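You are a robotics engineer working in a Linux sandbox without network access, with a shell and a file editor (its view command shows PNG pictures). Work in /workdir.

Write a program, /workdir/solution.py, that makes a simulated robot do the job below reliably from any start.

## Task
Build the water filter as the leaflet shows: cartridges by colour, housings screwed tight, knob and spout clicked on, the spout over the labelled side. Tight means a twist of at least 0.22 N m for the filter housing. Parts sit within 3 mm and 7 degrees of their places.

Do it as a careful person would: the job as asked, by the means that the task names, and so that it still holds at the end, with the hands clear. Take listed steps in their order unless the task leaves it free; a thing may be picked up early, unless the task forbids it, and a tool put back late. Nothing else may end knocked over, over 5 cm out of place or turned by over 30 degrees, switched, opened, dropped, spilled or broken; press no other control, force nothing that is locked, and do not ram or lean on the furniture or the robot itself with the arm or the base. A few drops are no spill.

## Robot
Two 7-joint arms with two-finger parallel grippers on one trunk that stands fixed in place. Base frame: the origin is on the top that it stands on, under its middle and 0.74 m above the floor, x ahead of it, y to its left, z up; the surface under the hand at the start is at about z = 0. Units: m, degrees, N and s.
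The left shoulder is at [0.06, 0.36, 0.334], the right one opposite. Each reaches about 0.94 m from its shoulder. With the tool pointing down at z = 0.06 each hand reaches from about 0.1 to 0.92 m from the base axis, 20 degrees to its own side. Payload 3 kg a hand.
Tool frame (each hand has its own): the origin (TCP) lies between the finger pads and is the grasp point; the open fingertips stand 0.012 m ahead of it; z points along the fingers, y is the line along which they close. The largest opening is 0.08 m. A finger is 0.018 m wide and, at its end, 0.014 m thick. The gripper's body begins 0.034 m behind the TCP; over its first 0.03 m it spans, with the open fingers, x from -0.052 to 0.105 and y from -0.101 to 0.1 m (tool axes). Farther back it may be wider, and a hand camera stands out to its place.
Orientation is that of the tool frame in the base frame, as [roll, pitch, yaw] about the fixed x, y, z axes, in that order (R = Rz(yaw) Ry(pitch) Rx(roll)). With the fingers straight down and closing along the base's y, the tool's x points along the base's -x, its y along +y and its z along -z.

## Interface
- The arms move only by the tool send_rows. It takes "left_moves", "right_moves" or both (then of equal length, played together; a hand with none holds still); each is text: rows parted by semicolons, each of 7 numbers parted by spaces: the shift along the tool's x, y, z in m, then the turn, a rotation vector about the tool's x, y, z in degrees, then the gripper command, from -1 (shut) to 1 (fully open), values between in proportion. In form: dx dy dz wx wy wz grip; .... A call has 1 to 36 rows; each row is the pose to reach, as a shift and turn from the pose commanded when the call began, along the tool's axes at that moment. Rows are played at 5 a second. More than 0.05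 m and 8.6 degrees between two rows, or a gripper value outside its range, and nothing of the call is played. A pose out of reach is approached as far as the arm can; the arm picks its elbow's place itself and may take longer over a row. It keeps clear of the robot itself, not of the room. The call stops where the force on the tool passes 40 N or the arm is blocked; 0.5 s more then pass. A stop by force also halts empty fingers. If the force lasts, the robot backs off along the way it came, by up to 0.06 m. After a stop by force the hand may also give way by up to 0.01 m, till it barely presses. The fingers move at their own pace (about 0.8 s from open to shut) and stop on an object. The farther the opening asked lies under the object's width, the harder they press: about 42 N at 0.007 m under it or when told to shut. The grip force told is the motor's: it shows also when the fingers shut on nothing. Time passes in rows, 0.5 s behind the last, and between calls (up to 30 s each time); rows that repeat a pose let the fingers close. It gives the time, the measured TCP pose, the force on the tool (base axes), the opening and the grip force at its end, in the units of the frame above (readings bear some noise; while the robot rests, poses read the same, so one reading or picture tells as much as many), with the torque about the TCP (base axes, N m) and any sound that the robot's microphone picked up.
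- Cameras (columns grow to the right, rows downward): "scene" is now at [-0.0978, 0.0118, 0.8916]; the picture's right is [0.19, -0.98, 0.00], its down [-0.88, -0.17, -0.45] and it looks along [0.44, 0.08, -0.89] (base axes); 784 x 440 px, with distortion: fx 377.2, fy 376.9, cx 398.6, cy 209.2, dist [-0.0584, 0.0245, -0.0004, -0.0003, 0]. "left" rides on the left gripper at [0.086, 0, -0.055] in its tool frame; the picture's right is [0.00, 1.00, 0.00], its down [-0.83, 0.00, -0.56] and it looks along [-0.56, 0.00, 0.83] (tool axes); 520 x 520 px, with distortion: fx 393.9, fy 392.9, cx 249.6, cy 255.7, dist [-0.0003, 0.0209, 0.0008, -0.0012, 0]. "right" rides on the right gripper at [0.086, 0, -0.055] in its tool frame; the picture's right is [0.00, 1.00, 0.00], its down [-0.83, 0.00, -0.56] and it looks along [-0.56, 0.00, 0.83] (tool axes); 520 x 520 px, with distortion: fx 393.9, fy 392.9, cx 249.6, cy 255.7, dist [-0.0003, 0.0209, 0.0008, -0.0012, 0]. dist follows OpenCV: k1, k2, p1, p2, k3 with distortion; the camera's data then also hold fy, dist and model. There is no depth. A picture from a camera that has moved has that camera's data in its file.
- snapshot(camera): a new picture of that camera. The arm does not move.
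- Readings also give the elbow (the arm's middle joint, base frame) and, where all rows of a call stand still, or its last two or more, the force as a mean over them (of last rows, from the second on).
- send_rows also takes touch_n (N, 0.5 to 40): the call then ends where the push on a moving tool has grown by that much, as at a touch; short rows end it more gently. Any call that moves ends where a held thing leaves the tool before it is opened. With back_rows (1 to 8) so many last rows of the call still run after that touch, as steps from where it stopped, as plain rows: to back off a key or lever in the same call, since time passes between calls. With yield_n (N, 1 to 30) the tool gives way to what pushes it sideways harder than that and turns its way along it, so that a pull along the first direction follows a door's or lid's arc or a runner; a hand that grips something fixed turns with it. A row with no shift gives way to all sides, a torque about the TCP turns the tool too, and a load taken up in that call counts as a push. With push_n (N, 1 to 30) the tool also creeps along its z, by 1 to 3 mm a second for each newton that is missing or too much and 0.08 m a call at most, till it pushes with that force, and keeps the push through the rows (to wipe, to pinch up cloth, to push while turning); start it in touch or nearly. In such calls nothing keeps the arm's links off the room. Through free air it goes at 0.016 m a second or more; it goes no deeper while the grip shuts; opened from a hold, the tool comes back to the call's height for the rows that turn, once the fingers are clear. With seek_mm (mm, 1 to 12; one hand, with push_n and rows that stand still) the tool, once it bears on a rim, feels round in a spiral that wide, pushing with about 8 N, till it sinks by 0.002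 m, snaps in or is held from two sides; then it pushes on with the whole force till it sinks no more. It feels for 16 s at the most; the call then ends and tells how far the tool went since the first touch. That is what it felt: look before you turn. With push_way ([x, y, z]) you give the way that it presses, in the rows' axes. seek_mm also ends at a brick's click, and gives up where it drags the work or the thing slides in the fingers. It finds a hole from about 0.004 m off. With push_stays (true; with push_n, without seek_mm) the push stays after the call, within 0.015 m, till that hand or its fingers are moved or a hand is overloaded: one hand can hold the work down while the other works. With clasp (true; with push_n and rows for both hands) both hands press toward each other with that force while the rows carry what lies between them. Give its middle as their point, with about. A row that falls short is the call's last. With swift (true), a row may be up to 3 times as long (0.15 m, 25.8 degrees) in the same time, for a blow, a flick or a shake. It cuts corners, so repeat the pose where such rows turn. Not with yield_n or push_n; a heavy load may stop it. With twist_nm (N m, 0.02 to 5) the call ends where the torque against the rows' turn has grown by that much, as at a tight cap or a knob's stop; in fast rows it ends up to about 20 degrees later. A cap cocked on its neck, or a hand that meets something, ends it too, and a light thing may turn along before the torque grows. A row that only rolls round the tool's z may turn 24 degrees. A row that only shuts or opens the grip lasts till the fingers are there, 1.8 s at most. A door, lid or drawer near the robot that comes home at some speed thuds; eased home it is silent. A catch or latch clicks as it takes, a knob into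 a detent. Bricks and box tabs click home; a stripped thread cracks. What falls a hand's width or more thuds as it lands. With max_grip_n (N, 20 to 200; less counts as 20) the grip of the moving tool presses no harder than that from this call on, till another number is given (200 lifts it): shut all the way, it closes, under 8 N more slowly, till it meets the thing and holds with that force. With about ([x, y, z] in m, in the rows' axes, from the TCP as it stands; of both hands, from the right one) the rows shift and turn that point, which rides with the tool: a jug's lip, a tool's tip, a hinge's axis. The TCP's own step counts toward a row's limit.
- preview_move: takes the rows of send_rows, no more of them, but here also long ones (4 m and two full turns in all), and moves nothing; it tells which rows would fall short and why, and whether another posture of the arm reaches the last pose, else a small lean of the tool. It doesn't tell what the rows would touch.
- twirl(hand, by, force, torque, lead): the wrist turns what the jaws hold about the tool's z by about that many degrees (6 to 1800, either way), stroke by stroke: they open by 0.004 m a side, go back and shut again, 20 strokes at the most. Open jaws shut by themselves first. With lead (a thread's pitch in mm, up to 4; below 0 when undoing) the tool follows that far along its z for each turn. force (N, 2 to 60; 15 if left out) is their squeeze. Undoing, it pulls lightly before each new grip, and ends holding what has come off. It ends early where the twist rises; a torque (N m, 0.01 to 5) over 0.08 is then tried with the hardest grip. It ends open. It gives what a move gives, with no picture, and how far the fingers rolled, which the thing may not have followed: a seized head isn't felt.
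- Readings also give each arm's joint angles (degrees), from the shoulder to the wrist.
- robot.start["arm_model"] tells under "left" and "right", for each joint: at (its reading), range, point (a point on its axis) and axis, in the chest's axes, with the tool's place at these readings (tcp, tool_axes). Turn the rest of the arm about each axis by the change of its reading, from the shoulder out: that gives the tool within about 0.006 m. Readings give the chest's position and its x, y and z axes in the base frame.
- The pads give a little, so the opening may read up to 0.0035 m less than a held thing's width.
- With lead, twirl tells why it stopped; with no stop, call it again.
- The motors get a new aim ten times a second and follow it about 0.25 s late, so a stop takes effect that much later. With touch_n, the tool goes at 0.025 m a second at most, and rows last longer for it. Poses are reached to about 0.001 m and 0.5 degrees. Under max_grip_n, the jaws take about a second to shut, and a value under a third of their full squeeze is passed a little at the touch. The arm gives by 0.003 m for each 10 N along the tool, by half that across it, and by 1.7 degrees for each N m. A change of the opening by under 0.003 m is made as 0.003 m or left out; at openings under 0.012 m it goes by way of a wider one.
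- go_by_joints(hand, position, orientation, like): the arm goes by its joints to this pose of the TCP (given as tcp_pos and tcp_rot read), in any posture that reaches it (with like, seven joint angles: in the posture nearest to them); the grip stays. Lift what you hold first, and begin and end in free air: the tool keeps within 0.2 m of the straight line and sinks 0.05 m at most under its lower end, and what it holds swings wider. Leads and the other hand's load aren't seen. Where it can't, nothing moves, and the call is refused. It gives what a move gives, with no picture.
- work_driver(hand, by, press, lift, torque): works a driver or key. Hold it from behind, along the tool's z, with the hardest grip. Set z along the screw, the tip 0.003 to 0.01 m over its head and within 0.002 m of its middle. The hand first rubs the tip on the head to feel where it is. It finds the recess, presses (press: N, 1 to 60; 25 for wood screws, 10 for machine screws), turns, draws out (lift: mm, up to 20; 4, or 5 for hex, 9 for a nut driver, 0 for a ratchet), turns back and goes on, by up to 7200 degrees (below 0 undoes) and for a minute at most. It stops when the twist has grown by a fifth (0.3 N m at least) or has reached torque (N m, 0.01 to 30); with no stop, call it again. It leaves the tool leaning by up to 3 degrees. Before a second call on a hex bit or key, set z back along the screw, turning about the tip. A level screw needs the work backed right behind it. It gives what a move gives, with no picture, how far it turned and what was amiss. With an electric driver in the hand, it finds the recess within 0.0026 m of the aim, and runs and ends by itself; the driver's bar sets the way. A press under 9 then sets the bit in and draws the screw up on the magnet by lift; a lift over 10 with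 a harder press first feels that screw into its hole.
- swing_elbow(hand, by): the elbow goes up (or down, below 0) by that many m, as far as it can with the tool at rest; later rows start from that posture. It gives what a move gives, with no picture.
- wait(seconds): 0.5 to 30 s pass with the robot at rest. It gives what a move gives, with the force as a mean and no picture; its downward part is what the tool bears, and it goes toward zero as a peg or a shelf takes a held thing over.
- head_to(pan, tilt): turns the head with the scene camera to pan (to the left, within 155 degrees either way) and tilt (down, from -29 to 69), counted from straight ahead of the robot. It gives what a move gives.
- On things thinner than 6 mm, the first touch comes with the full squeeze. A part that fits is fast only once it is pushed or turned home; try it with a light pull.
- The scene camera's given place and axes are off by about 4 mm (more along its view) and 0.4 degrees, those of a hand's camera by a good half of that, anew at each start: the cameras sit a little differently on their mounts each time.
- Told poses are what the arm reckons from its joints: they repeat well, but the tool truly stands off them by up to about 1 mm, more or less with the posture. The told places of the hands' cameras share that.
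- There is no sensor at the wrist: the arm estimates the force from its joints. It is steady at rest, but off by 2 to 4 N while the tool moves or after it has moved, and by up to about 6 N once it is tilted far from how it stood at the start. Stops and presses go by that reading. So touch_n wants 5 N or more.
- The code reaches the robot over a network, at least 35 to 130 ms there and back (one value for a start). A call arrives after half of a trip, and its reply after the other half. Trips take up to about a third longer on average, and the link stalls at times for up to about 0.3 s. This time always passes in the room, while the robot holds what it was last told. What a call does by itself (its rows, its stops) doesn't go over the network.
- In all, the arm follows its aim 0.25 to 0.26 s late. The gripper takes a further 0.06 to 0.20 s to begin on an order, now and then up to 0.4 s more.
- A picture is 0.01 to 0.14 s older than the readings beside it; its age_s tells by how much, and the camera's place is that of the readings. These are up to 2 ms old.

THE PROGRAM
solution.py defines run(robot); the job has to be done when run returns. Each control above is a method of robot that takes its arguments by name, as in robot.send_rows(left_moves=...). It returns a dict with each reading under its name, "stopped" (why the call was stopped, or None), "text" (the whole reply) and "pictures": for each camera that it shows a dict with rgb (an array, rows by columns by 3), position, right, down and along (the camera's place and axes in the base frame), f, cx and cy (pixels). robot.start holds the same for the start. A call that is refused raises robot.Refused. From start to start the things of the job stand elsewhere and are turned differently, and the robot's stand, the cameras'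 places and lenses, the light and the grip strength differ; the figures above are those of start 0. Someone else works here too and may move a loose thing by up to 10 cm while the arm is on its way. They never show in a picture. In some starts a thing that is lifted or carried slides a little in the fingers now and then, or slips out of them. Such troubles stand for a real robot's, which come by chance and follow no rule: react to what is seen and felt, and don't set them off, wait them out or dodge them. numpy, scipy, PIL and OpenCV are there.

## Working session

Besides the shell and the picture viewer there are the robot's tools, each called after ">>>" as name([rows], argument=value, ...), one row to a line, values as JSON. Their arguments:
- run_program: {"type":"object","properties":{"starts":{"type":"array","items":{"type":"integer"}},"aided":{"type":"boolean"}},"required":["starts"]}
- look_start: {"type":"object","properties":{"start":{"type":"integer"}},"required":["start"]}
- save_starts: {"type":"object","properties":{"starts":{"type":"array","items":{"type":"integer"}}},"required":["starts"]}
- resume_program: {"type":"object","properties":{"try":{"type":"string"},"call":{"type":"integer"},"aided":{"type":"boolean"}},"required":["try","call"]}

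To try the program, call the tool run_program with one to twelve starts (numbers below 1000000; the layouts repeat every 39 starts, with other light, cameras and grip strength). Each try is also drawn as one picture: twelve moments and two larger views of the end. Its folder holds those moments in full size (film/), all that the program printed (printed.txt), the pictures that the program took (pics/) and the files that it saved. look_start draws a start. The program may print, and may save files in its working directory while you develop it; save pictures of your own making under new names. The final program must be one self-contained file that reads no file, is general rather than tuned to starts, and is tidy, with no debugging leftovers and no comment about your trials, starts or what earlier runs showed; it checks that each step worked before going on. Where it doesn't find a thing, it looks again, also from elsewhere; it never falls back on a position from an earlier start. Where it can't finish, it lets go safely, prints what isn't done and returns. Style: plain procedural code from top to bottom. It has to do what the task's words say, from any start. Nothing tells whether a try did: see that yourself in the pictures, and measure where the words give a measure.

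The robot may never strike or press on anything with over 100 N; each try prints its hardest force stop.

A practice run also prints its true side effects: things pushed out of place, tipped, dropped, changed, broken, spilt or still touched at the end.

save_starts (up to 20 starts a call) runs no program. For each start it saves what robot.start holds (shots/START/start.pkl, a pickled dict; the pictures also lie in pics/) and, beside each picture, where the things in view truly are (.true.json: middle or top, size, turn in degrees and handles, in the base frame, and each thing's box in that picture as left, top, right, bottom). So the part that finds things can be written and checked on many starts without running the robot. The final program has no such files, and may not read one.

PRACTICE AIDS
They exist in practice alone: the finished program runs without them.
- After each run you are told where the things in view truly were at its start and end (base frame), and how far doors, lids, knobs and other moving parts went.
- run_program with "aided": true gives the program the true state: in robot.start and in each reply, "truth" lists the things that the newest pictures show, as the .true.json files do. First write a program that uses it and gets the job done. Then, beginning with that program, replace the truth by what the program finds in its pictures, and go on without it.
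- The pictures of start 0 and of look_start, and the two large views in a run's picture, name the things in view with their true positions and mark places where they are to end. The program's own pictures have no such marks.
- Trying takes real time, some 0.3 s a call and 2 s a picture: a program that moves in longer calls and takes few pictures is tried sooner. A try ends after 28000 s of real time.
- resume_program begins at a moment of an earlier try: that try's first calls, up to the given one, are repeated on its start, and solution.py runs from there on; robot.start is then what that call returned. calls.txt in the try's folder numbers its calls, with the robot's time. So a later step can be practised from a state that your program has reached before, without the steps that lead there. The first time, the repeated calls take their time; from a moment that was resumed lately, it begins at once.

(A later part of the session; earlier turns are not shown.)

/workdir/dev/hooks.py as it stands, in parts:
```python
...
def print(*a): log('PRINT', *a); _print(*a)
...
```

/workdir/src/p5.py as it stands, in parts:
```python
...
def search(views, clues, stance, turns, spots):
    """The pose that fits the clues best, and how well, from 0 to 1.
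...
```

```bash
cd /workdir && cat src/p8.py; cat dev/x2.py; cat dev/off.py; cat dev/w2.py; cat dev/t15.py; cat dev/v5.py
```

```text
# ---------------------------------------------------------------------------------- handling

THREAD, PITCH = 0.009, 0.003
WIDTHS = {'ring': (0.003, 0.008), 'cartridge': (0.032, 0.04), 'housing': (0.048, 0.06),
          'knob': (0.022, 0.03), 'spout': (0.006, 0.013)}


def go_to(site):
    hand = site['hand']
    travel(OTHER[hand], parked(OTHER[hand], site['pose'][:3, 3]))
    travel(hand, site['above'])
    state['ceiling'][hand] = tool_pose(hand)[Z, 3]


def at_height(pose, z):
    return shift(z=z - pose[Z, 3]) @ pose


def rise(hand):
    """Go straight up to where the hand came down from."""
    if tool_pose(hand)[Z, 3] < state['ceiling'][hand] - 0.005:
        if slide(hand, at_height(tool_pose(hand), state['ceiling'][hand]), 0.1):
            raise Trouble('the hand met something on its way up')
    state['ceiling'][hand] = 0


def come_down(hand, goal, height, tip=np.zeros(3)):
    """Go sideways till over the goal, then straight down to this height over it."""
    reach(hand, at_height(goal, tool_pose(hand)[Z, 3]), tip=tip)
    if tool_pose(hand)[Z, 3] > goal[Z, 3] + height + 0.003:
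        reach(hand, shift(z=height) @ goal, 0.08, tip=tip)


def pick(site):
    """Take a thing, after measuring it from above and from close by."""
    hand, name = site['hand'], site['name']
    kind = things[name]['kind']
    set_fingers(hand, OPENING[kind])
    go_to(site)
    views = [take_picture(hand)]
    if kind == 'spout' and things[name]['on']:
        locate(views, 'board', 0.004)
    locate(views, name, 0.005)
    if length(apply(things[name]['pose'], SKINS[kind]) - apply(site['pose'], SKINS[kind])).max() > 0.007:
        return rise(hand)
    come_down(hand, things[name]['pose'] @ site['grip'], 0.05)
    locate([take_picture(hand)], name, 0.002)
    goal = things[name]['pose'] @ site['grip']
    come_down(hand, goal, 0.05)
    slide(hand, shift(z=0.003) @ goal, 0.025, touch_n=8)
    note('down', hand, goal)
    if tool_pose(hand)[Z, 3] > goal[Z, 3] + 0.006:
        raise Trouble(f'the fingers met something over the {name}')
    lower_to_touch(hand, goal, 8)
    set_fingers(hand, 0, max_grip_n=20 if kind == 'ring' else 200)
    gap = reading(hand, 'finger_gap')
    note('grip', hand, name)
    if not WIDTHS[kind][0] < gap < WIDTHS[kind][1]:
        set_fingers(hand, OPENING[kind])
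        raise Trouble(f'the fingers missed the {name}')
    state['load'] = {'hand': hand, 'name': name, 'gap': gap, 'hold': site['hold']}
    if kind == 'spout' and things[name]['on']:
        plug = things[name]['pose'] @ shift(z=0.01)
        upright = plug @ turn(Y, -3.5) @ inverse(plug) @ tool_pose(hand)
        slide(hand, upright, 0.015)
        slide(hand, shift(z=0.03) @ upright, 0.03)
    things[name]['on'] = None
    rise(hand)


def measure_load(view):
    """See how the thing sits in the fingers."""
    load = state['load']
    name, tool = load['name'], tool_pose(load['hand'])
    kind = things[name]['kind']
    fits = [fit([view], kind, tool @ load['hold'], tool @ shift(z=0.005),
                [0.002 * more, 0.0005, 0.002 * more, 4 if kind == 'ring' else 0.5, 2 * more, 0.5],
                solids_of(all_but(name))) for more in (1, 3)]
    pose, _, share = fits[1] if fits[1][2] > fits[0][2] + 0.08 else fits[0]
    note('hold', name, pose, share, fits)
    if share < 0.33:
        raise Trouble(f'the {name} has turned in the fingers')
    load['hold'], things[name]['pose'] = inverse(tool) @ pose, pose


def bring(site, place, height):
    """Carry the load to this height over its place on the base; gives the tool's goal."""
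    hand, load = site['hand'], state['load']
    go_to(site)
    for spread in (0.005, 0.002):
        view = take_picture(hand)
        measure_load(view)
        locate([view], 'base', spread)
        goal = things['base']['pose'] @ place @ site['grip'] @ site['hold'] @ inverse(load['hold'])
        come_down(hand, goal, height, load['hold'][:3, 3])
    return goal


def let_go(hand, opening):
    state['load'] = None
    set_fingers(hand, opening)


def put_down(site):
    """Set the load down on the table."""
    hand, name = site['hand'], site['name']
    go_to(site)
    measure_load(take_picture(hand))
    goal = site['pose'] @ site['grip'] @ site['hold'] @ inverse(state['load']['hold'])
    come_down(hand, goal, 0.015)
    lower_to_touch(hand, shift(z=-0.006) @ goal, 5)
    note('peek', hand, name)
    let_go(hand, OPENING[things[name]['kind']])
    things[name]['pose'] = site['pose']
    note('peek', hand, name)
    rise(hand)
    note('peek', hand, name)


def press(hand, force, rows, **options):
    play(hand, [np.zeros(6)] * rows, push_n=force, push_way=(-tool_pose(hand)[Z, :3]).tolist(), **options)


def settle(hand, goal):
    """Lower the load into its seat, feeling round for it if it lands on a rim."""
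    high = lower_to_touch(hand, shift(z=-0.005) @ goal) - 0.005
    note('touch', hand, high)
    if high > 0.004:
        press(hand, 8, 4, seek_mm=3)
        note('seek', hand, 0)
        high = lower_to_touch(hand, at_height(tool_pose(hand), goal[Z, 3] - 0.005)) - 0.005
        note('touch', hand, high)
    if high > 0.004:
        raise Trouble('the part does not go into its seat')


def click(hand):
    """Push the load home till it snaps, then ease off."""
    for force in (22, 27, 30, 30):
        press(hand, force, 6)
        note('push', hand, force / 1000)
        if heard('snap', 'click'):
            return press(hand, 2, 5)
    raise Trouble('the part does not click home')


def seat_ring(hand, name):
    """Look whether the ring lies flat round its neck, and press its high side down if not."""
    seat = things[name]['pose']
    for _ in range(4):
        pose, _, share = fit([take_picture(hand)], 'ring', seat, seat, [0.0015, 0.0015, 0.005, 9, 9, 0],
                             solids_of(all_but(name)))
        note('seat', name, pose, share)
        if share > 0.5 and tilt_of(pose) < 5 and length(pose[:3, 3] - seat[:3, 3]) < 0.004:
            return
        across = shift(*seat[:3, 3]) @ turn(Z, np.degrees(np.arctan2(pose[X, Z], -pose[Y, Z])))
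        site = cheapest([best_site(one, name, across, shift(z=FINGERTIP + 0.005) @ turn(X, 180), 'base',
                                   turns=np.array([-20, 0, 20, 160, 180, 200])) for one in HANDS])
        if share < 0.33 or site['cost'] == np.inf:
            break
        hand, goal = site['hand'], across @ site['grip']
        set_fingers(hand, 0.049)
        go_to(site)
        come_down(hand, goal, 0.025)
        lower_to_touch(hand, goal)
        note('push', hand, 0)
        rise(hand)
    things[name]['on'] = None
    raise Trouble(f'the {name} does not lie in its seat')


def fit_part(site, place):
    """Fit the load at its place on the base."""
    hand, name = site['hand'], site['name']
    kind = things[name]['kind']
    goal = bring(site, place, 0.032)
    note('over', hand, name, place)
    if kind == 'ring':
        come_down(hand, goal, 0.018, state['load']['hold'][:3, 3])
    else:
        settle(hand, shift(z={'cartridge': 0, 'housing': THREAD}.get(kind, 0.002)) @ goal)
    if kind in ('knob', 'spout'):
        click(hand)
    let_go(hand, 0.012 if kind == 'ring' else OPENING[kind])
    things[name].update(pose=things['base']['pose'] @ place, on='base')
    rise(hand)
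    note('fitted', hand, name, place)
    if kind == 'ring':
        seat_ring(hand, name)


def install(names, place):
    """Fit one of these things, by way of the table if it has to be taken in another way."""
    for _ in range(10):
        load = state['load']
        if not load:
            site = picking_site([name for name in names if name in things and things[name]['on'] != 'base'], place)
            if site is NO_SITE:
                raise Trouble('no hand can take the part')
            pick(site)
            continue
        hand, name, hold = load['hand'], load['name'], load['hold']
        site = fitting_site(hand, name, place, hold)
        if site['cost'] < np.inf:
            fit_part(site, place)
            return name
        site = resting_site(hand, name, hold, place, True)
        if site is NO_SITE:
            site = resting_site(hand, name, hold, place, False)
        if site is NO_SITE:
            raise Trouble(f'there is no room to put the {name} down')
        put_down(site)
    raise Trouble('the part could not be brought to its place')


def twist(hand, axis, degrees, step, lead=0.0, **options):
    """Turn the tool about an upright axis, clockwise from above; tell how far it went."""
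    start = tool_pose(hand)
    up, point = start[Z, :3], (inverse(start) @ axis)[:3, 3]
    angles = np.linspace(0, degrees, int(np.ceil(abs(degrees) / step)) + 1)[1:37]
    point = point - up * (point @ up)
    stopped = play(hand, [np.r_[-up * lead * a / 360, -up * a] for a in angles], about=point.tolist(), **options)
    done = -as_motion(tool_pose(hand) @ inverse(start))[5]
    return (done + 40 * np.sign(degrees)) % (360 * np.sign(degrees)) - 40 * np.sign(degrees), stopped


def screw(name):
    """Screw a housing down until it is tight."""
    site = screwing_site(name)
    if site['cost'] == np.inf:
        raise Trouble(f'no hand can turn the {name}')
    hand, housing = site['hand'], things[name]
    set_fingers(hand, OPENING['housing'])
    go_to(site)
    locate([take_picture(hand)], 'base', 0.004)
    housing.setdefault('turned', 0)
    step = 24 if site['hold'][Z, Z] < -0.99 else 8
    span = min(site['back'] + site['ahead'], 315, 36 * step)

    def grip_pose():
        return shift(z=max(THREAD - PITCH * housing['turned'] / 360, 0)) @ housing['pose'] @ site['grip']

    come_down(hand, grip_pose(), 0.03)
    if slide(hand, grip_pose(), 0.025, touch_n=8):
        raise Trouble(f'the fingers met something over the {name}')
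    back = min(site['back'], span)
    first = housing['pose'] @ turn(Z, back) @ site['grip']
    for _ in range(25):
        twist(hand, housing['pose'], -back, step)
        reach(hand, at_height(first, grip_pose()[Z, 3]), within=0.001)
        set_fingers(hand, 0, max_grip_n=25)
        back, stopped = 0, None
        while back < span - 10 and not stopped:
            fast = 360 * THREAD / PITCH - 45 - housing['turned']
            done, stopped = twist(hand, housing['pose'], min(span - back, fast if fast > 10 else 72),
                                  step if fast > 10 else 2, PITCH, twist_nm=0.7 if fast > 10 else 0.4)
            back, housing['turned'] = back + done, housing['turned'] + done
            note('twist', hand, name, done, stopped)
        if stopped:
            for _ in range(2):
                call('wait', seconds=0.5)
                note('twist', hand, name, 0, 'rest')
                done = twist(hand, housing['pose'], 2, 1)[0]
                housing['turned'] += done
            call('wait', seconds=0.5)
            note('twist', hand, name, 0, 'rest')
        set_fingers(hand, OPENING['housing'])
        note('twist', hand, name, 0, 'open')
        if stopped and housing['turned'] > 1000:
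            return rise(hand)
    raise Trouble(f'the {name} does not get tight')


# ---------------------------------------------------------------------------------- the job

def recover():
    for hand in HANDS:
        if state['grip'][hand] == -1 and not state['load']:
            set_fingers(hand, min(reading(hand, 'finger_gap') + 0.014, 0.08))
        rise(hand)
    survey()


def persist(step, *arguments):
    """Try a step until it works, looking afresh after each trouble."""
    for attempt in range(3):
        state['whim'] = 0.15 * attempt
        try:
            if attempt:
                recover()
            return step(*arguments)
        except (Trouble, state['robot'].Refused) as trouble:
            print(f'Trouble: {trouble}')
    raise Trouble('it keeps failing')


def prepare():
    for hand in HANDS:
        slide(hand, at_height(tool_pose(hand), 0.43))
    call('head_to', pan=0, tilt=63)
    survey()
    colours = read_labels([view for hand in HANDS for view in calibrate(hand)])
    survey()
    return colours


def run(robot):
    things.clear()
    state.update(robot=robot, reply=robot.start, grip=dict.fromkeys(HANDS, 1.0), load=None, wood={}, mount={},
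                 ceiling=dict.fromkeys(HANDS, 0), random=np.random.default_rng(0), table=(1, -1, 1), whim=0)
    colours = prepare()
    note('colours', colours)
    for x in NECKS:
        persist(install, ['ring 1', 'ring 2', 'ring 3'], shift(x, 0, 0.037))
    for x, colour in zip(NECKS, colours):
        persist(install, [f'{colour} cartridge'], shift(x, 0, 0.037))
    for x in NECKS:
        persist(screw, persist(install, ['housing 1', 'housing 2', 'housing 3'], shift(x, 0, 0.042)))
    persist(install, ['knob'], shift(STEM, 0, 0.045))
    persist(install, ['spout'], shift(SOCKET, 0, 0.042) @ turn(Z, -90))
    for hand in HANDS:
        travel(hand, PARKED)

_rise = rise
def begin(robot):
    things.clear()
    state.update(robot=robot, reply=robot.start, grip=dict.fromkeys(HANDS, 1.0), load=None, wood={}, mount={}, lost=set(),
                 ceiling=dict.fromkeys(HANDS, 0), random=np.random.default_rng(0), table=(1, -1, 1), whim=0)
    return np.random.default_rng(int(abs(robot.start['left_tcp_pos'][0] * 1e4 + robot.start['pictures']['scene']['f'] * 1e3)))
def _run(robot):
    global rise
    R = begin(robot); prepare()
    for names, place in ((['knob'], shift(STEM, 0, 0.045)), (['spout'], shift(SOCKET, 0, 0.042) @ turn(Z, -90)), (['ring 1'], shift(NECKS[1], 0, 0.037)),
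                         ([c + ' cartridge' for c in COLOURS], shift(NECKS[0], 0, 0.037)), (['housing 1', 'housing 2', 'housing 3'], shift(NECKS[2], 0, 0.042))):
      try:
        site = picking_site([n for n in names if n in things], place)
        if site is NO_SITE: continue
        hand, name = site['hand'], site['name']
        over = R.random() < (0.8 if 'ring' in name else 0.3) and fitting_site(hand, name, place, site['hold'])['cost'] < np.inf
        def rise(h):
            if state['load'] and not over: slide(h, shift(z=R.uniform(0.01, 0.16)) @ tool_pose(h), 0.1)
            else: _rise(h)
        pick(site); rise = _rise
        if not state['load']: continue
        if over:
            s = fitting_site(hand, name, place, site['hold']); go_to(s)
            if R.random() < 0.7: come_down(hand, s['pose'] @ s['grip'] @ shift(*R.normal(0, 0.002, 2)), R.uniform(0.03, 0.12))
        at = middle_of(name); let_go(hand, 0.02 if 'ring' in name else 0.08); lose(name); call('wait', seconds=2); rise(hand)
        for h in sorted(HANDS, key=lambda hand: tool_pose(hand)[Z, 3]): travel(h, OVERHEAD)
        n = DEV['calls'] + 1; T = []
        for camera in (*HANDS, 'scene'): take_picture(camera); T += DEV['truth']
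        t = min([t for t in T if KEY.get(name, KEY.get(kind_of(name))) in t['name'] and all(np.linalg.norm(middle_of(o) - t['centre']) > 0.01 for o in things if o != 'spout')], key=lambda t: np.linalg.norm((at - t['centre'])[:2]), default=None)
        print('DROP', n, name, 'over' * bool(over), at.round(3), t and (t['centre'], t['tilt'], t['yaw']))
      except (Trouble, robot.Refused) as e:
        rise = _rise; print('Trouble', e)
        for h in HANDS: set_fingers(h, 0.06); rise(h)
import sys,pickle,glob,types,numpy as np,cv2
np.set_printoptions(precision=4,suppress=True,linewidth=220)
def build(parts=None):
    src=''.join(open(f).read() for f in sorted(glob.glob('/workdir/src/p*.py')))
    m=types.ModuleType('sol'); exec(compile(src,'sol','exec'),m.__dict__); m.note=lambda *a:None; m.time=types.SimpleNamespace(sleep=lambda s:0); return m
def load(f):
    p=pickle.load(open(f,'rb'))
    if 'png' in p: p['rgb']=cv2.imdecode(p['png'],1)
    return p
def reset(m):
    m.state.clear(); m.things.clear(); m.state.update(wood={},mount={},random=np.random.default_rng(0),load=None,lost=set())
def view(m,p,cam=None):
    cam=cam or p.get('cam','right')
    class R:
        def snapshot(s,camera): return dict(p.get('reply',{}),pictures={camera:p})
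    m.state['robot']=R()
    if 'reply' not in p:
        old=m.robot_solids
        if 'tool' in p:
            T=np.eye(4); T[:3,3],T[:3,:3]=p['tool']; m.robot_solids=lambda c:m.placed(T,m.fingers(p['gap']))
        else: m.robot_solids=lambda c:[]
        m.state['wood'].setdefault(cam,np.array([.55,.05,4.6]))
        v=m.take_picture(cam); m.robot_solids=old
    else: m.state['reply']=p['reply']; v=m.take_picture(cam)
    v['rgb']=p['rgb']; v['truth']=p.get('truth'); return v
def overlay(m,v,items,sc=2,crop=True,hiding=[]):
    im=cv2.resize(v['rgb'][:,:,::-1],None,fx=sc,fy=sc,interpolation=cv2.INTER_CUBIC); U=[]
    for kind,T in items:
        P,N=m.outline_points(v,kind,T,hiding); uv=(m.project(v,m.apply(T,P))+.5)*sc-.5; U.append(uv)
        for q in uv: cv2.circle(im,(int(round(q[0])),int(round(q[1]))),1 if sc>2 else 0,(0,255,0),-1)
    U=np.vstack(U)
    if crop and len(U):
        a=(U.min(0)-25).clip(0).astype(int); b=(U.max(0)+25).astype(int); im=im[a[1]:b[1],a[0]:b[0]]
    return im
def sheet(ims,out,W=1600):
    rows=[];cur=[];w=0
    for i in ims:
        if w+i.shape[1]>W and cur: rows.append(cur);cur=[];w=0
        cur.append(i[:,:W]);w+=i.shape[1]
    rows.append(cur); R=[]
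    for r in rows:
        H=max(i.shape[0] for i in r); x=np.hstack([cv2.copyMakeBorder(i,0,H-i.shape[0],0,0,0) for i in r]); R.append(cv2.copyMakeBorder(x,0,0,0,max(0,W-x.shape[1]),0)[:,:W])
    cv2.imwrite(out,np.vstack(R))
import copy,json
def replay(m,f,mount=None):
    """restore things and state as they were at this picture"""
    p=load(f); m.state.clear(); m.state.update(copy.deepcopy(p['state'])); m.things.clear(); m.things.update(copy.deepcopy(p['things'])); m.state['reply']=p['reply']; m.state.setdefault('lost',set())
    if mount is not None: m.state['mount']=mount
    class R:
        def snapshot(s,camera): return dict(pictures={camera:p})
    m.state['robot']=R(); v=m.take_picture(p['cam']); v['rgb']=p['rgb']; v['truth']=p.get('truth'); return v
def C(run,n): return f'/workdir/runs/{run}/c{n:04d}.pkl'
import sys,re,time; sys.path.insert(0,'/workdir/dev')
from off import *
m=build(); ims=[]
pat=sys.argv[1]; only=sys.argv[2] if len(sys.argv)>2 else ''
for run in sorted(glob.glob('/workdir/runs/'+pat)):
    for l in open(run+'/printed.txt'):
        r=re.match(r'DROP (\d+) (.*?) (over)? \[.*?\] (.*)',l)
        if not r or not re.search(only,l): continue
        n=int(r[1]); name=r[2]; t=eval(r[4]); fs=[f'{run}/c{n+i:04d}.pkl' for i in range(3)]
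        V=[replay(m,f) for f in fs]; m.state['lost']={name}; L=[]
        m.note=lambda w,*a: L.append((w,*(['%.2f'%f[2] for f in a[1]] if w=='fit' else ['%.2f'%a[1]]))) if a[0]==name else None
        old=m.LOOSE; m.LOOSE=[name]+[x for x in m.things if x!='base' and 0]; t0=time.time(); m.find_all(V); m.LOOSE=old
        if name in m.things:
            P=m.things[name]['pose']; c=m.middle_of(name) if name!='spout' else (P@m.shift(0.033,0,0.0825))[:3,3]
            print(run[-7:],name,r[3] or '','err',t and ((c-t[0])*1000).round(1),'tilt %.0f/%s'%(m.tilt_of(P),t and t[1]),'t%.0f'%(time.time()-t0),' '.join(x[0][:3]+':'+'/'.join(x[1:]) for x in L),flush=True)
        else: print(run[-7:],name,'NOT FOUND',t,L,flush=True)
import sys,time,json; sys.path.insert(0,'dev')
from off import *
m=build(); S,turn=m.shift,m.turn
def truth(s):
    T=[]
    for c in ('scene','left','right'):
        for t in json.load(open(f'shots/{s}/pics/000_{c}.true.json'))['things']:
            if not any(u['name']==t['name'] and u['centre']==t['centre'] for u in T): T.append(t)
    return T
def setup(s,flip):
    reset(m); m.state['whim']=0; st=pickle.load(open(f'shots/{s}/start.pkl','rb')); v=view(m,dict(st['pictures']['scene'],reply=st),'scene'); m.hide(v,v['robot'])
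    m.state['table']=m.table_limits([v]); n={}; Y=json.load(open('dev/yaws.json'))[str(s)]
    add=lambda name,kind,T,on=None: m.things.__setitem__(name,dict(kind=kind,pose=T,on=on))
    for t in truth(s):
        N=t['name']; P=S(*t['centre'][:2])
        def num(k): n[k]=n.get(k,0)+1; return f'{k} {n[k]}'
        if 'leaflet' in N: add('leaflet','leaflet',P@turn(2,t['yaw']+90))
        elif 'filter base' in N: add('base','base',P@turn(2,t['yaw']))
        elif 'ribbed parts board' in N: add('board','board',P@turn(2,t['yaw'])); add('spout','spout',P@turn(2,t['yaw'])@m.HOLDERS['board']@turn(1,3),'board')
        elif 'sealing ring' in N: add(num('ring'),'ring',P@S(z=0.02),'board')
        elif 'cartridge' in N: add({'sed':'beige','car':'black','min':'blue'}[N[:3]]+' cartridge','cartridge',P)
        elif 'valve knob' in N: add('knob','knob',P)
        elif 'filter housing' in N: add(num('housing'),'housing',P@turn(2,t['yaw']+flip+Y.pop(0))@m.lying('housing')[0] if t['tilt']>45 else P)
    m.state['reply']={h+'_joint angles':m.OVERHEAD.copy() for h in m.HANDS}
legs=[]
def travel(h,q):
    o=m.OTHER[h]
    P=m.parked(o,m.tool_at(h,q)[:3,3])
    if abs(m.joints(o)-P).max()>5:
        legs.append(len(m.route(o,P))); m.state['reply'][o+'_joint angles']=P
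    legs.append(len(m.route(h,q))); m.state['reply'][h+'_joint angles']=q
def lean(hold): return round(np.degrees(np.arctan2(hold[0,2],-hold[2,2])))
def job(names,place):
    out=''
    for k in range(3):
        s=m.picking_site(names,place)
        if s['cost']==np.inf: print('[NO PICK]',end=' '); name=names[0]; break
        name,h,hold=s['name'],s['hand'],s['hold']; names=[name]; out+=h[0]+(str(lean(hold)) if lean(hold) else '')+'A'*bool(s['aside'].any())
        travel(h,s['above']); m.state['load']=dict(hand=h,name=name,hold=hold); m.things[name]['on']=None
        s=m.fitting_site(h,name,place,hold)
        if s['cost']<np.inf: travel(h,s['above']); out+='(%.1f)'%s['cost']; break
        s=m.resting_site(h,name,hold,place,True)
        if s['cost']==np.inf: s=m.resting_site(h,name,hold,place,False)
        travel(h,s['above']); m.things[name]['pose']=s['pose']; m.state['load']=None; out+='>' if m.tilt_of(s['pose'])<1 else '_'
    m.state['load']=None; m.things[name].update(pose=m.things['base']['pose']@place,on='base')
    if 'housing' in name:
        s=m.screwing_site(name)
        if s['cost']==np.inf: out+='[NO SCREW]'
        else: travel(s['hand'],s['above']); out+='*'+s['hand'][0]+'%d'%(s['back']+s['ahead'])+('T' if lean(s['hold']) else '')
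    print(out,end=' ')
if __name__=='__main__':
  for s in map(int,sys.argv[2:]):
    setup(s,int(sys.argv[1])); t0=time.time(); print(s,end=': '); legs.clear()
    free=lambda k:sorted([n for n,t in m.things.items() if t['kind']==k and t['on']!='base'],key=lambda n:m.tilt_of(m.things[n]['pose']))
    try:
        for x in m.NECKS: job(free('ring'),S(x,0,0.036))
        print('|',end=' ')
        for x,c in zip(m.NECKS,m.COLOURS): job([c+' cartridge'],S(x,0,0.037))
        print('|',end=' ')
        for x in m.NECKS: job(free('housing'),S(x,0,0.042))
        print('|',end=' ')
        job(['knob'],S(m.STEM,0,0.045)); job(['spout'],S(m.SOCKET,0,0.042)@turn(2,-90))
    except m.Trouble as e: print('TROUBLE',e,end='')
    print('legs',len(legs),sum(legs),'t',round(time.time()-t0),flush=True)
import sys,re,time; sys.path.insert(0,'/workdir/dev')
from off import *
m=build()
exec('''
def ring_fits(view, name):
    seat = things[name]['pose']; hiding = solids_of(all_but(name))
    flat = fit([view], 'ring', seat, seat, [0.001, 0.001, 0, 0, 0, 0], hiding)
    fits = []
    for way in range(0, 360, 45):
        frame = seat @ turn(Z, way) @ shift(-0.026)
        fits.append(fit([view], 'ring', frame @ turn(Y, -16) @ shift(0.026), frame, [0.0007, 0.0007, 0, 2.5, 2, 0], hiding))
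    best = max(fits, key=lambda f: f[2]); P = inverse(seat) @ best[0]
    return flat[2], best[2], tilt_of(P), np.degrees(np.arctan2(-P[Y, Z], -P[X, Z])) % 360, np.array([f[2] for f in fits]).round(2)
''',m.__dict__)
for run in sorted(glob.glob('/workdir/runs/02[12]_*')):
    for l in open(run+'/log.txt'):
        r=re.match(r'(\d+) t\d+ seat (ring \d) ([\d.]+) .*tilt ([\d.]+)/(\d+)',l)
        if r:
            f=f'{run}/c{int(r[1]):04d}.pkl'
            v=replay(m,f); ok=m.refit([v],'base',0.002); t=time.time()
            print(run[-11:],r[1],'true',r[5],'old',r[3],r[4],'flat %.2f tilted %.2f %.0f way %.0f %s'%m.ring_fits(v,r[2]),'%.1f'%(time.time()-t))
```

```bash
cd /workdir && grep -h "hold spout" runs/02[12]_*/log.txt | cut -c1-170 | head -30; echo; grep -h " hold " runs/02[12]_*/log.txt | grep -v spout | python3 -c "
import sys,re
for l in sys.stdin:
    v=[float(x) for x in re.search(r'change \[(.*)\]',l)[1].split()]
    if max(map(abs,v[:3]))>3 or max(map(abs,v[3:]))>6: print(l[:170].rstrip())
" | head -40; echo; grep -h -A3 " seat " runs/02[12]_*/log.txt | grep -E "seat|push|PRINT" | grep -v "tilt [0-4]\.[0-9]/0" | cut -c1-150 | head -40
```

```text
472 t784 hold spout 0.46 0.61 err[3.8 -4.7 -14.1] yaw -40.2/50.0 tilt 2.2/0 change [-8.2 -0.6 10.9  0.1  2.   0.1]
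475 t788 hold spout 0.55 0.53 err[4.4 -4.8 -12.4] yaw -40.7/50.0 tilt 0.5/2 change [-0.2 -0.4 -2.   0.1  0.5  0.4]
503 t816 hold spout 0.58 0.57 err[-1.2 -1.1 -5.3] yaw 179.3/-92.0 tilt 1.1/0 change [ 0.3  0.6  3.8  0.1 -0.7 -0.1]
506 t820 hold spout 0.48 0.57 err[-6.0 -2.1 -12.4] yaw 179.0/-92.0 tilt 3.8/1 change [-9.8  0.6  6.   0.4  3.6 -0.1]

107 t184 hold ring 3 0.96 0.96 err[-1.2 0.2 -1.1] yaw 112.9/-137.0 tilt 3.1/3 change [ 3.9 -1.   0.3 -0.9 -3.  -0.1]
82 t148 hold ring 2 0.80 0.76 err[0.5 -0.5 -1.9] yaw 179.2/2.0 tilt 2.8/2 change [-1.  -1.5  3.1 -2.6 -1.   0. ]
46 t97 hold ring 1 0.70 0.64 err[2.2 1.8 -3.5] yaw -119.9/18.0 tilt 4.1/2 change [-2.  -1.7  3.9 -4.2 -0.3  0.1]

56 t108 seat ring 1 0.59 err[1.9 -3.5 4.0] yaw 60.9/-69.0 tilt 16.6/0
61 t116 push left 0.0 z 0.0560 F [-0.5, 0.3, -0.8] M [-0.03, -0.19, 0.29] gap 0.049 0.1
63 t118 PRINT Trouble: the ring 1 does not lie in its seat
52 t104 seat ring 1 0.95 err[0.5 -0.1 -0.4] yaw 87.7/-174.0 tilt 19.9/21
60 t120 push right 0.0 z 0.0709 F [1.5, -0.9, 2.0] M [0.17, -0.04, 0.12] gap 0.0493 0.8
62 t121 seat ring 1 0.96 err[0.3 0.1 -0.7] yaw 87.2/-173.0 tilt 20.0/20
67 t128 push right 0.0 z 0.0554 F [0.1, -0.8, -0.3] M [0.03, -0.01, -0.01] gap 0.049 0.0
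96 t167 PRINT Trouble: the ring 2 does not lie in its seat
58 t114 seat ring 1 0.44 err[0.2 -2.2 -9.6] yaw -68.0/-95.0 tilt 5.7/15
63 t123 push right 0.0 z 0.0550 F [0.1, -0.4, 0.2] M [0.01, 0.01, 0.2] gap 0.049 0.0
115 t191 PRINT Trouble: the ring 3 does not lie in its seat
79 t135 seat ring 2 0.94 err[-0.4 0.3 -0.2] yaw -82.2/-20.0 tilt 13.1/14
87 t149 push left 0.0 z 0.0550 F [-2.8, 0.5, 0.9] M [-0.16, -0.11, -0.17] gap 0.049 0.1
113 t182 seat ring 3 0.97 err[0.0 1.3 0.4] yaw -83.8/-49.0 tilt 13.4/14
118 t192 push left 0.0 z 0.0554 F [-1.2, -0.6, -1.4] M [-0.04, -0.36, -0.14] gap 0.049 0.1
123 t201 PRINT Trouble: the beige cartridge is not where it was
87 t146 seat ring 2 0.32 err[1.5 1.9 1.6] yaw -101.4/-76.0 tilt 9.1/0
87 t146 PRINT Trouble: the ring 2 does not lie in its seat
105 t175 seat ring 3 0.95 err[-0.6 -1.4 -0.6] yaw 49.8/20.0 tilt 15.1/16
112 t190 push right 0.0 z 0.0632 F [-0.5, 1.6, 1.4] M [-0.13, 0.01, -0.1] gap 0.049 0.2
114 t193 seat ring 3 0.62 err[1.3 -2.6 -10.9] yaw 49.8/23.0 tilt 8.3/14
118 t200 push right 0.0 z 0.0549 F [-0.4, 1.1, 0.3] M [0.12, 0.07, 0.18] gap 0.049 0.1
57 t114 seat ring 1 0.95 err[0.2 0.2 0.6] yaw 118.5/-164.0 tilt 11.2/12
62 t122 push left 0.0 z 0.0553 F [-0.4, 0.4, -0.2] M [0.04, 0.06, -0.05] gap 0.0493 0.1
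81 t146 seat ring 2 0.52 err[0.2 -0.2 -7.8] yaw -91.4/-61.0 tilt 11.6/14
86 t155 push right 0.0 z 0.0635 F [0.5, -0.5, -1.2] M [-0.03, 0.25, 0.19] gap 0.049 0.0
88 t157 seat ring 2 0.40 err[1.4 0.4 -6.8] yaw -90.9/-61.0 tilt 7.5/13
93 t165 push right 0.0 z 0.0628 F [0.0, -0.6, -1.1] M [-0.06, 0.15, 0.12] gap 0.049 0.1
95 t167 seat ring 2 0.72 err[-0.1 0.4 -4.4] yaw -91.2/-61.0 tilt 11.6/13
100 t176 push right 0.0 z 0.0552 F [0.0, 0.8, -0.5] M [-0.46, 0.31, 0.27] gap 0.049 0.1
60 t111 seat ring 1 0.96 err[-0.1 -0.1 -0.5] yaw -104.4/-99.0 tilt 16.9/18
65 t121 push right 0.0 z 0.0701 F [0.5, 0.6, 1.3] M [-0.15, -0.16, 0.3] gap 0.049 0.1
67 t123 seat ring 1 0.52 err[1.5 -1.5 -3.6] yaw -105.6/-100.0 tilt 4.4/16
101 t171 PRINT Trouble: no hand can take the part
```

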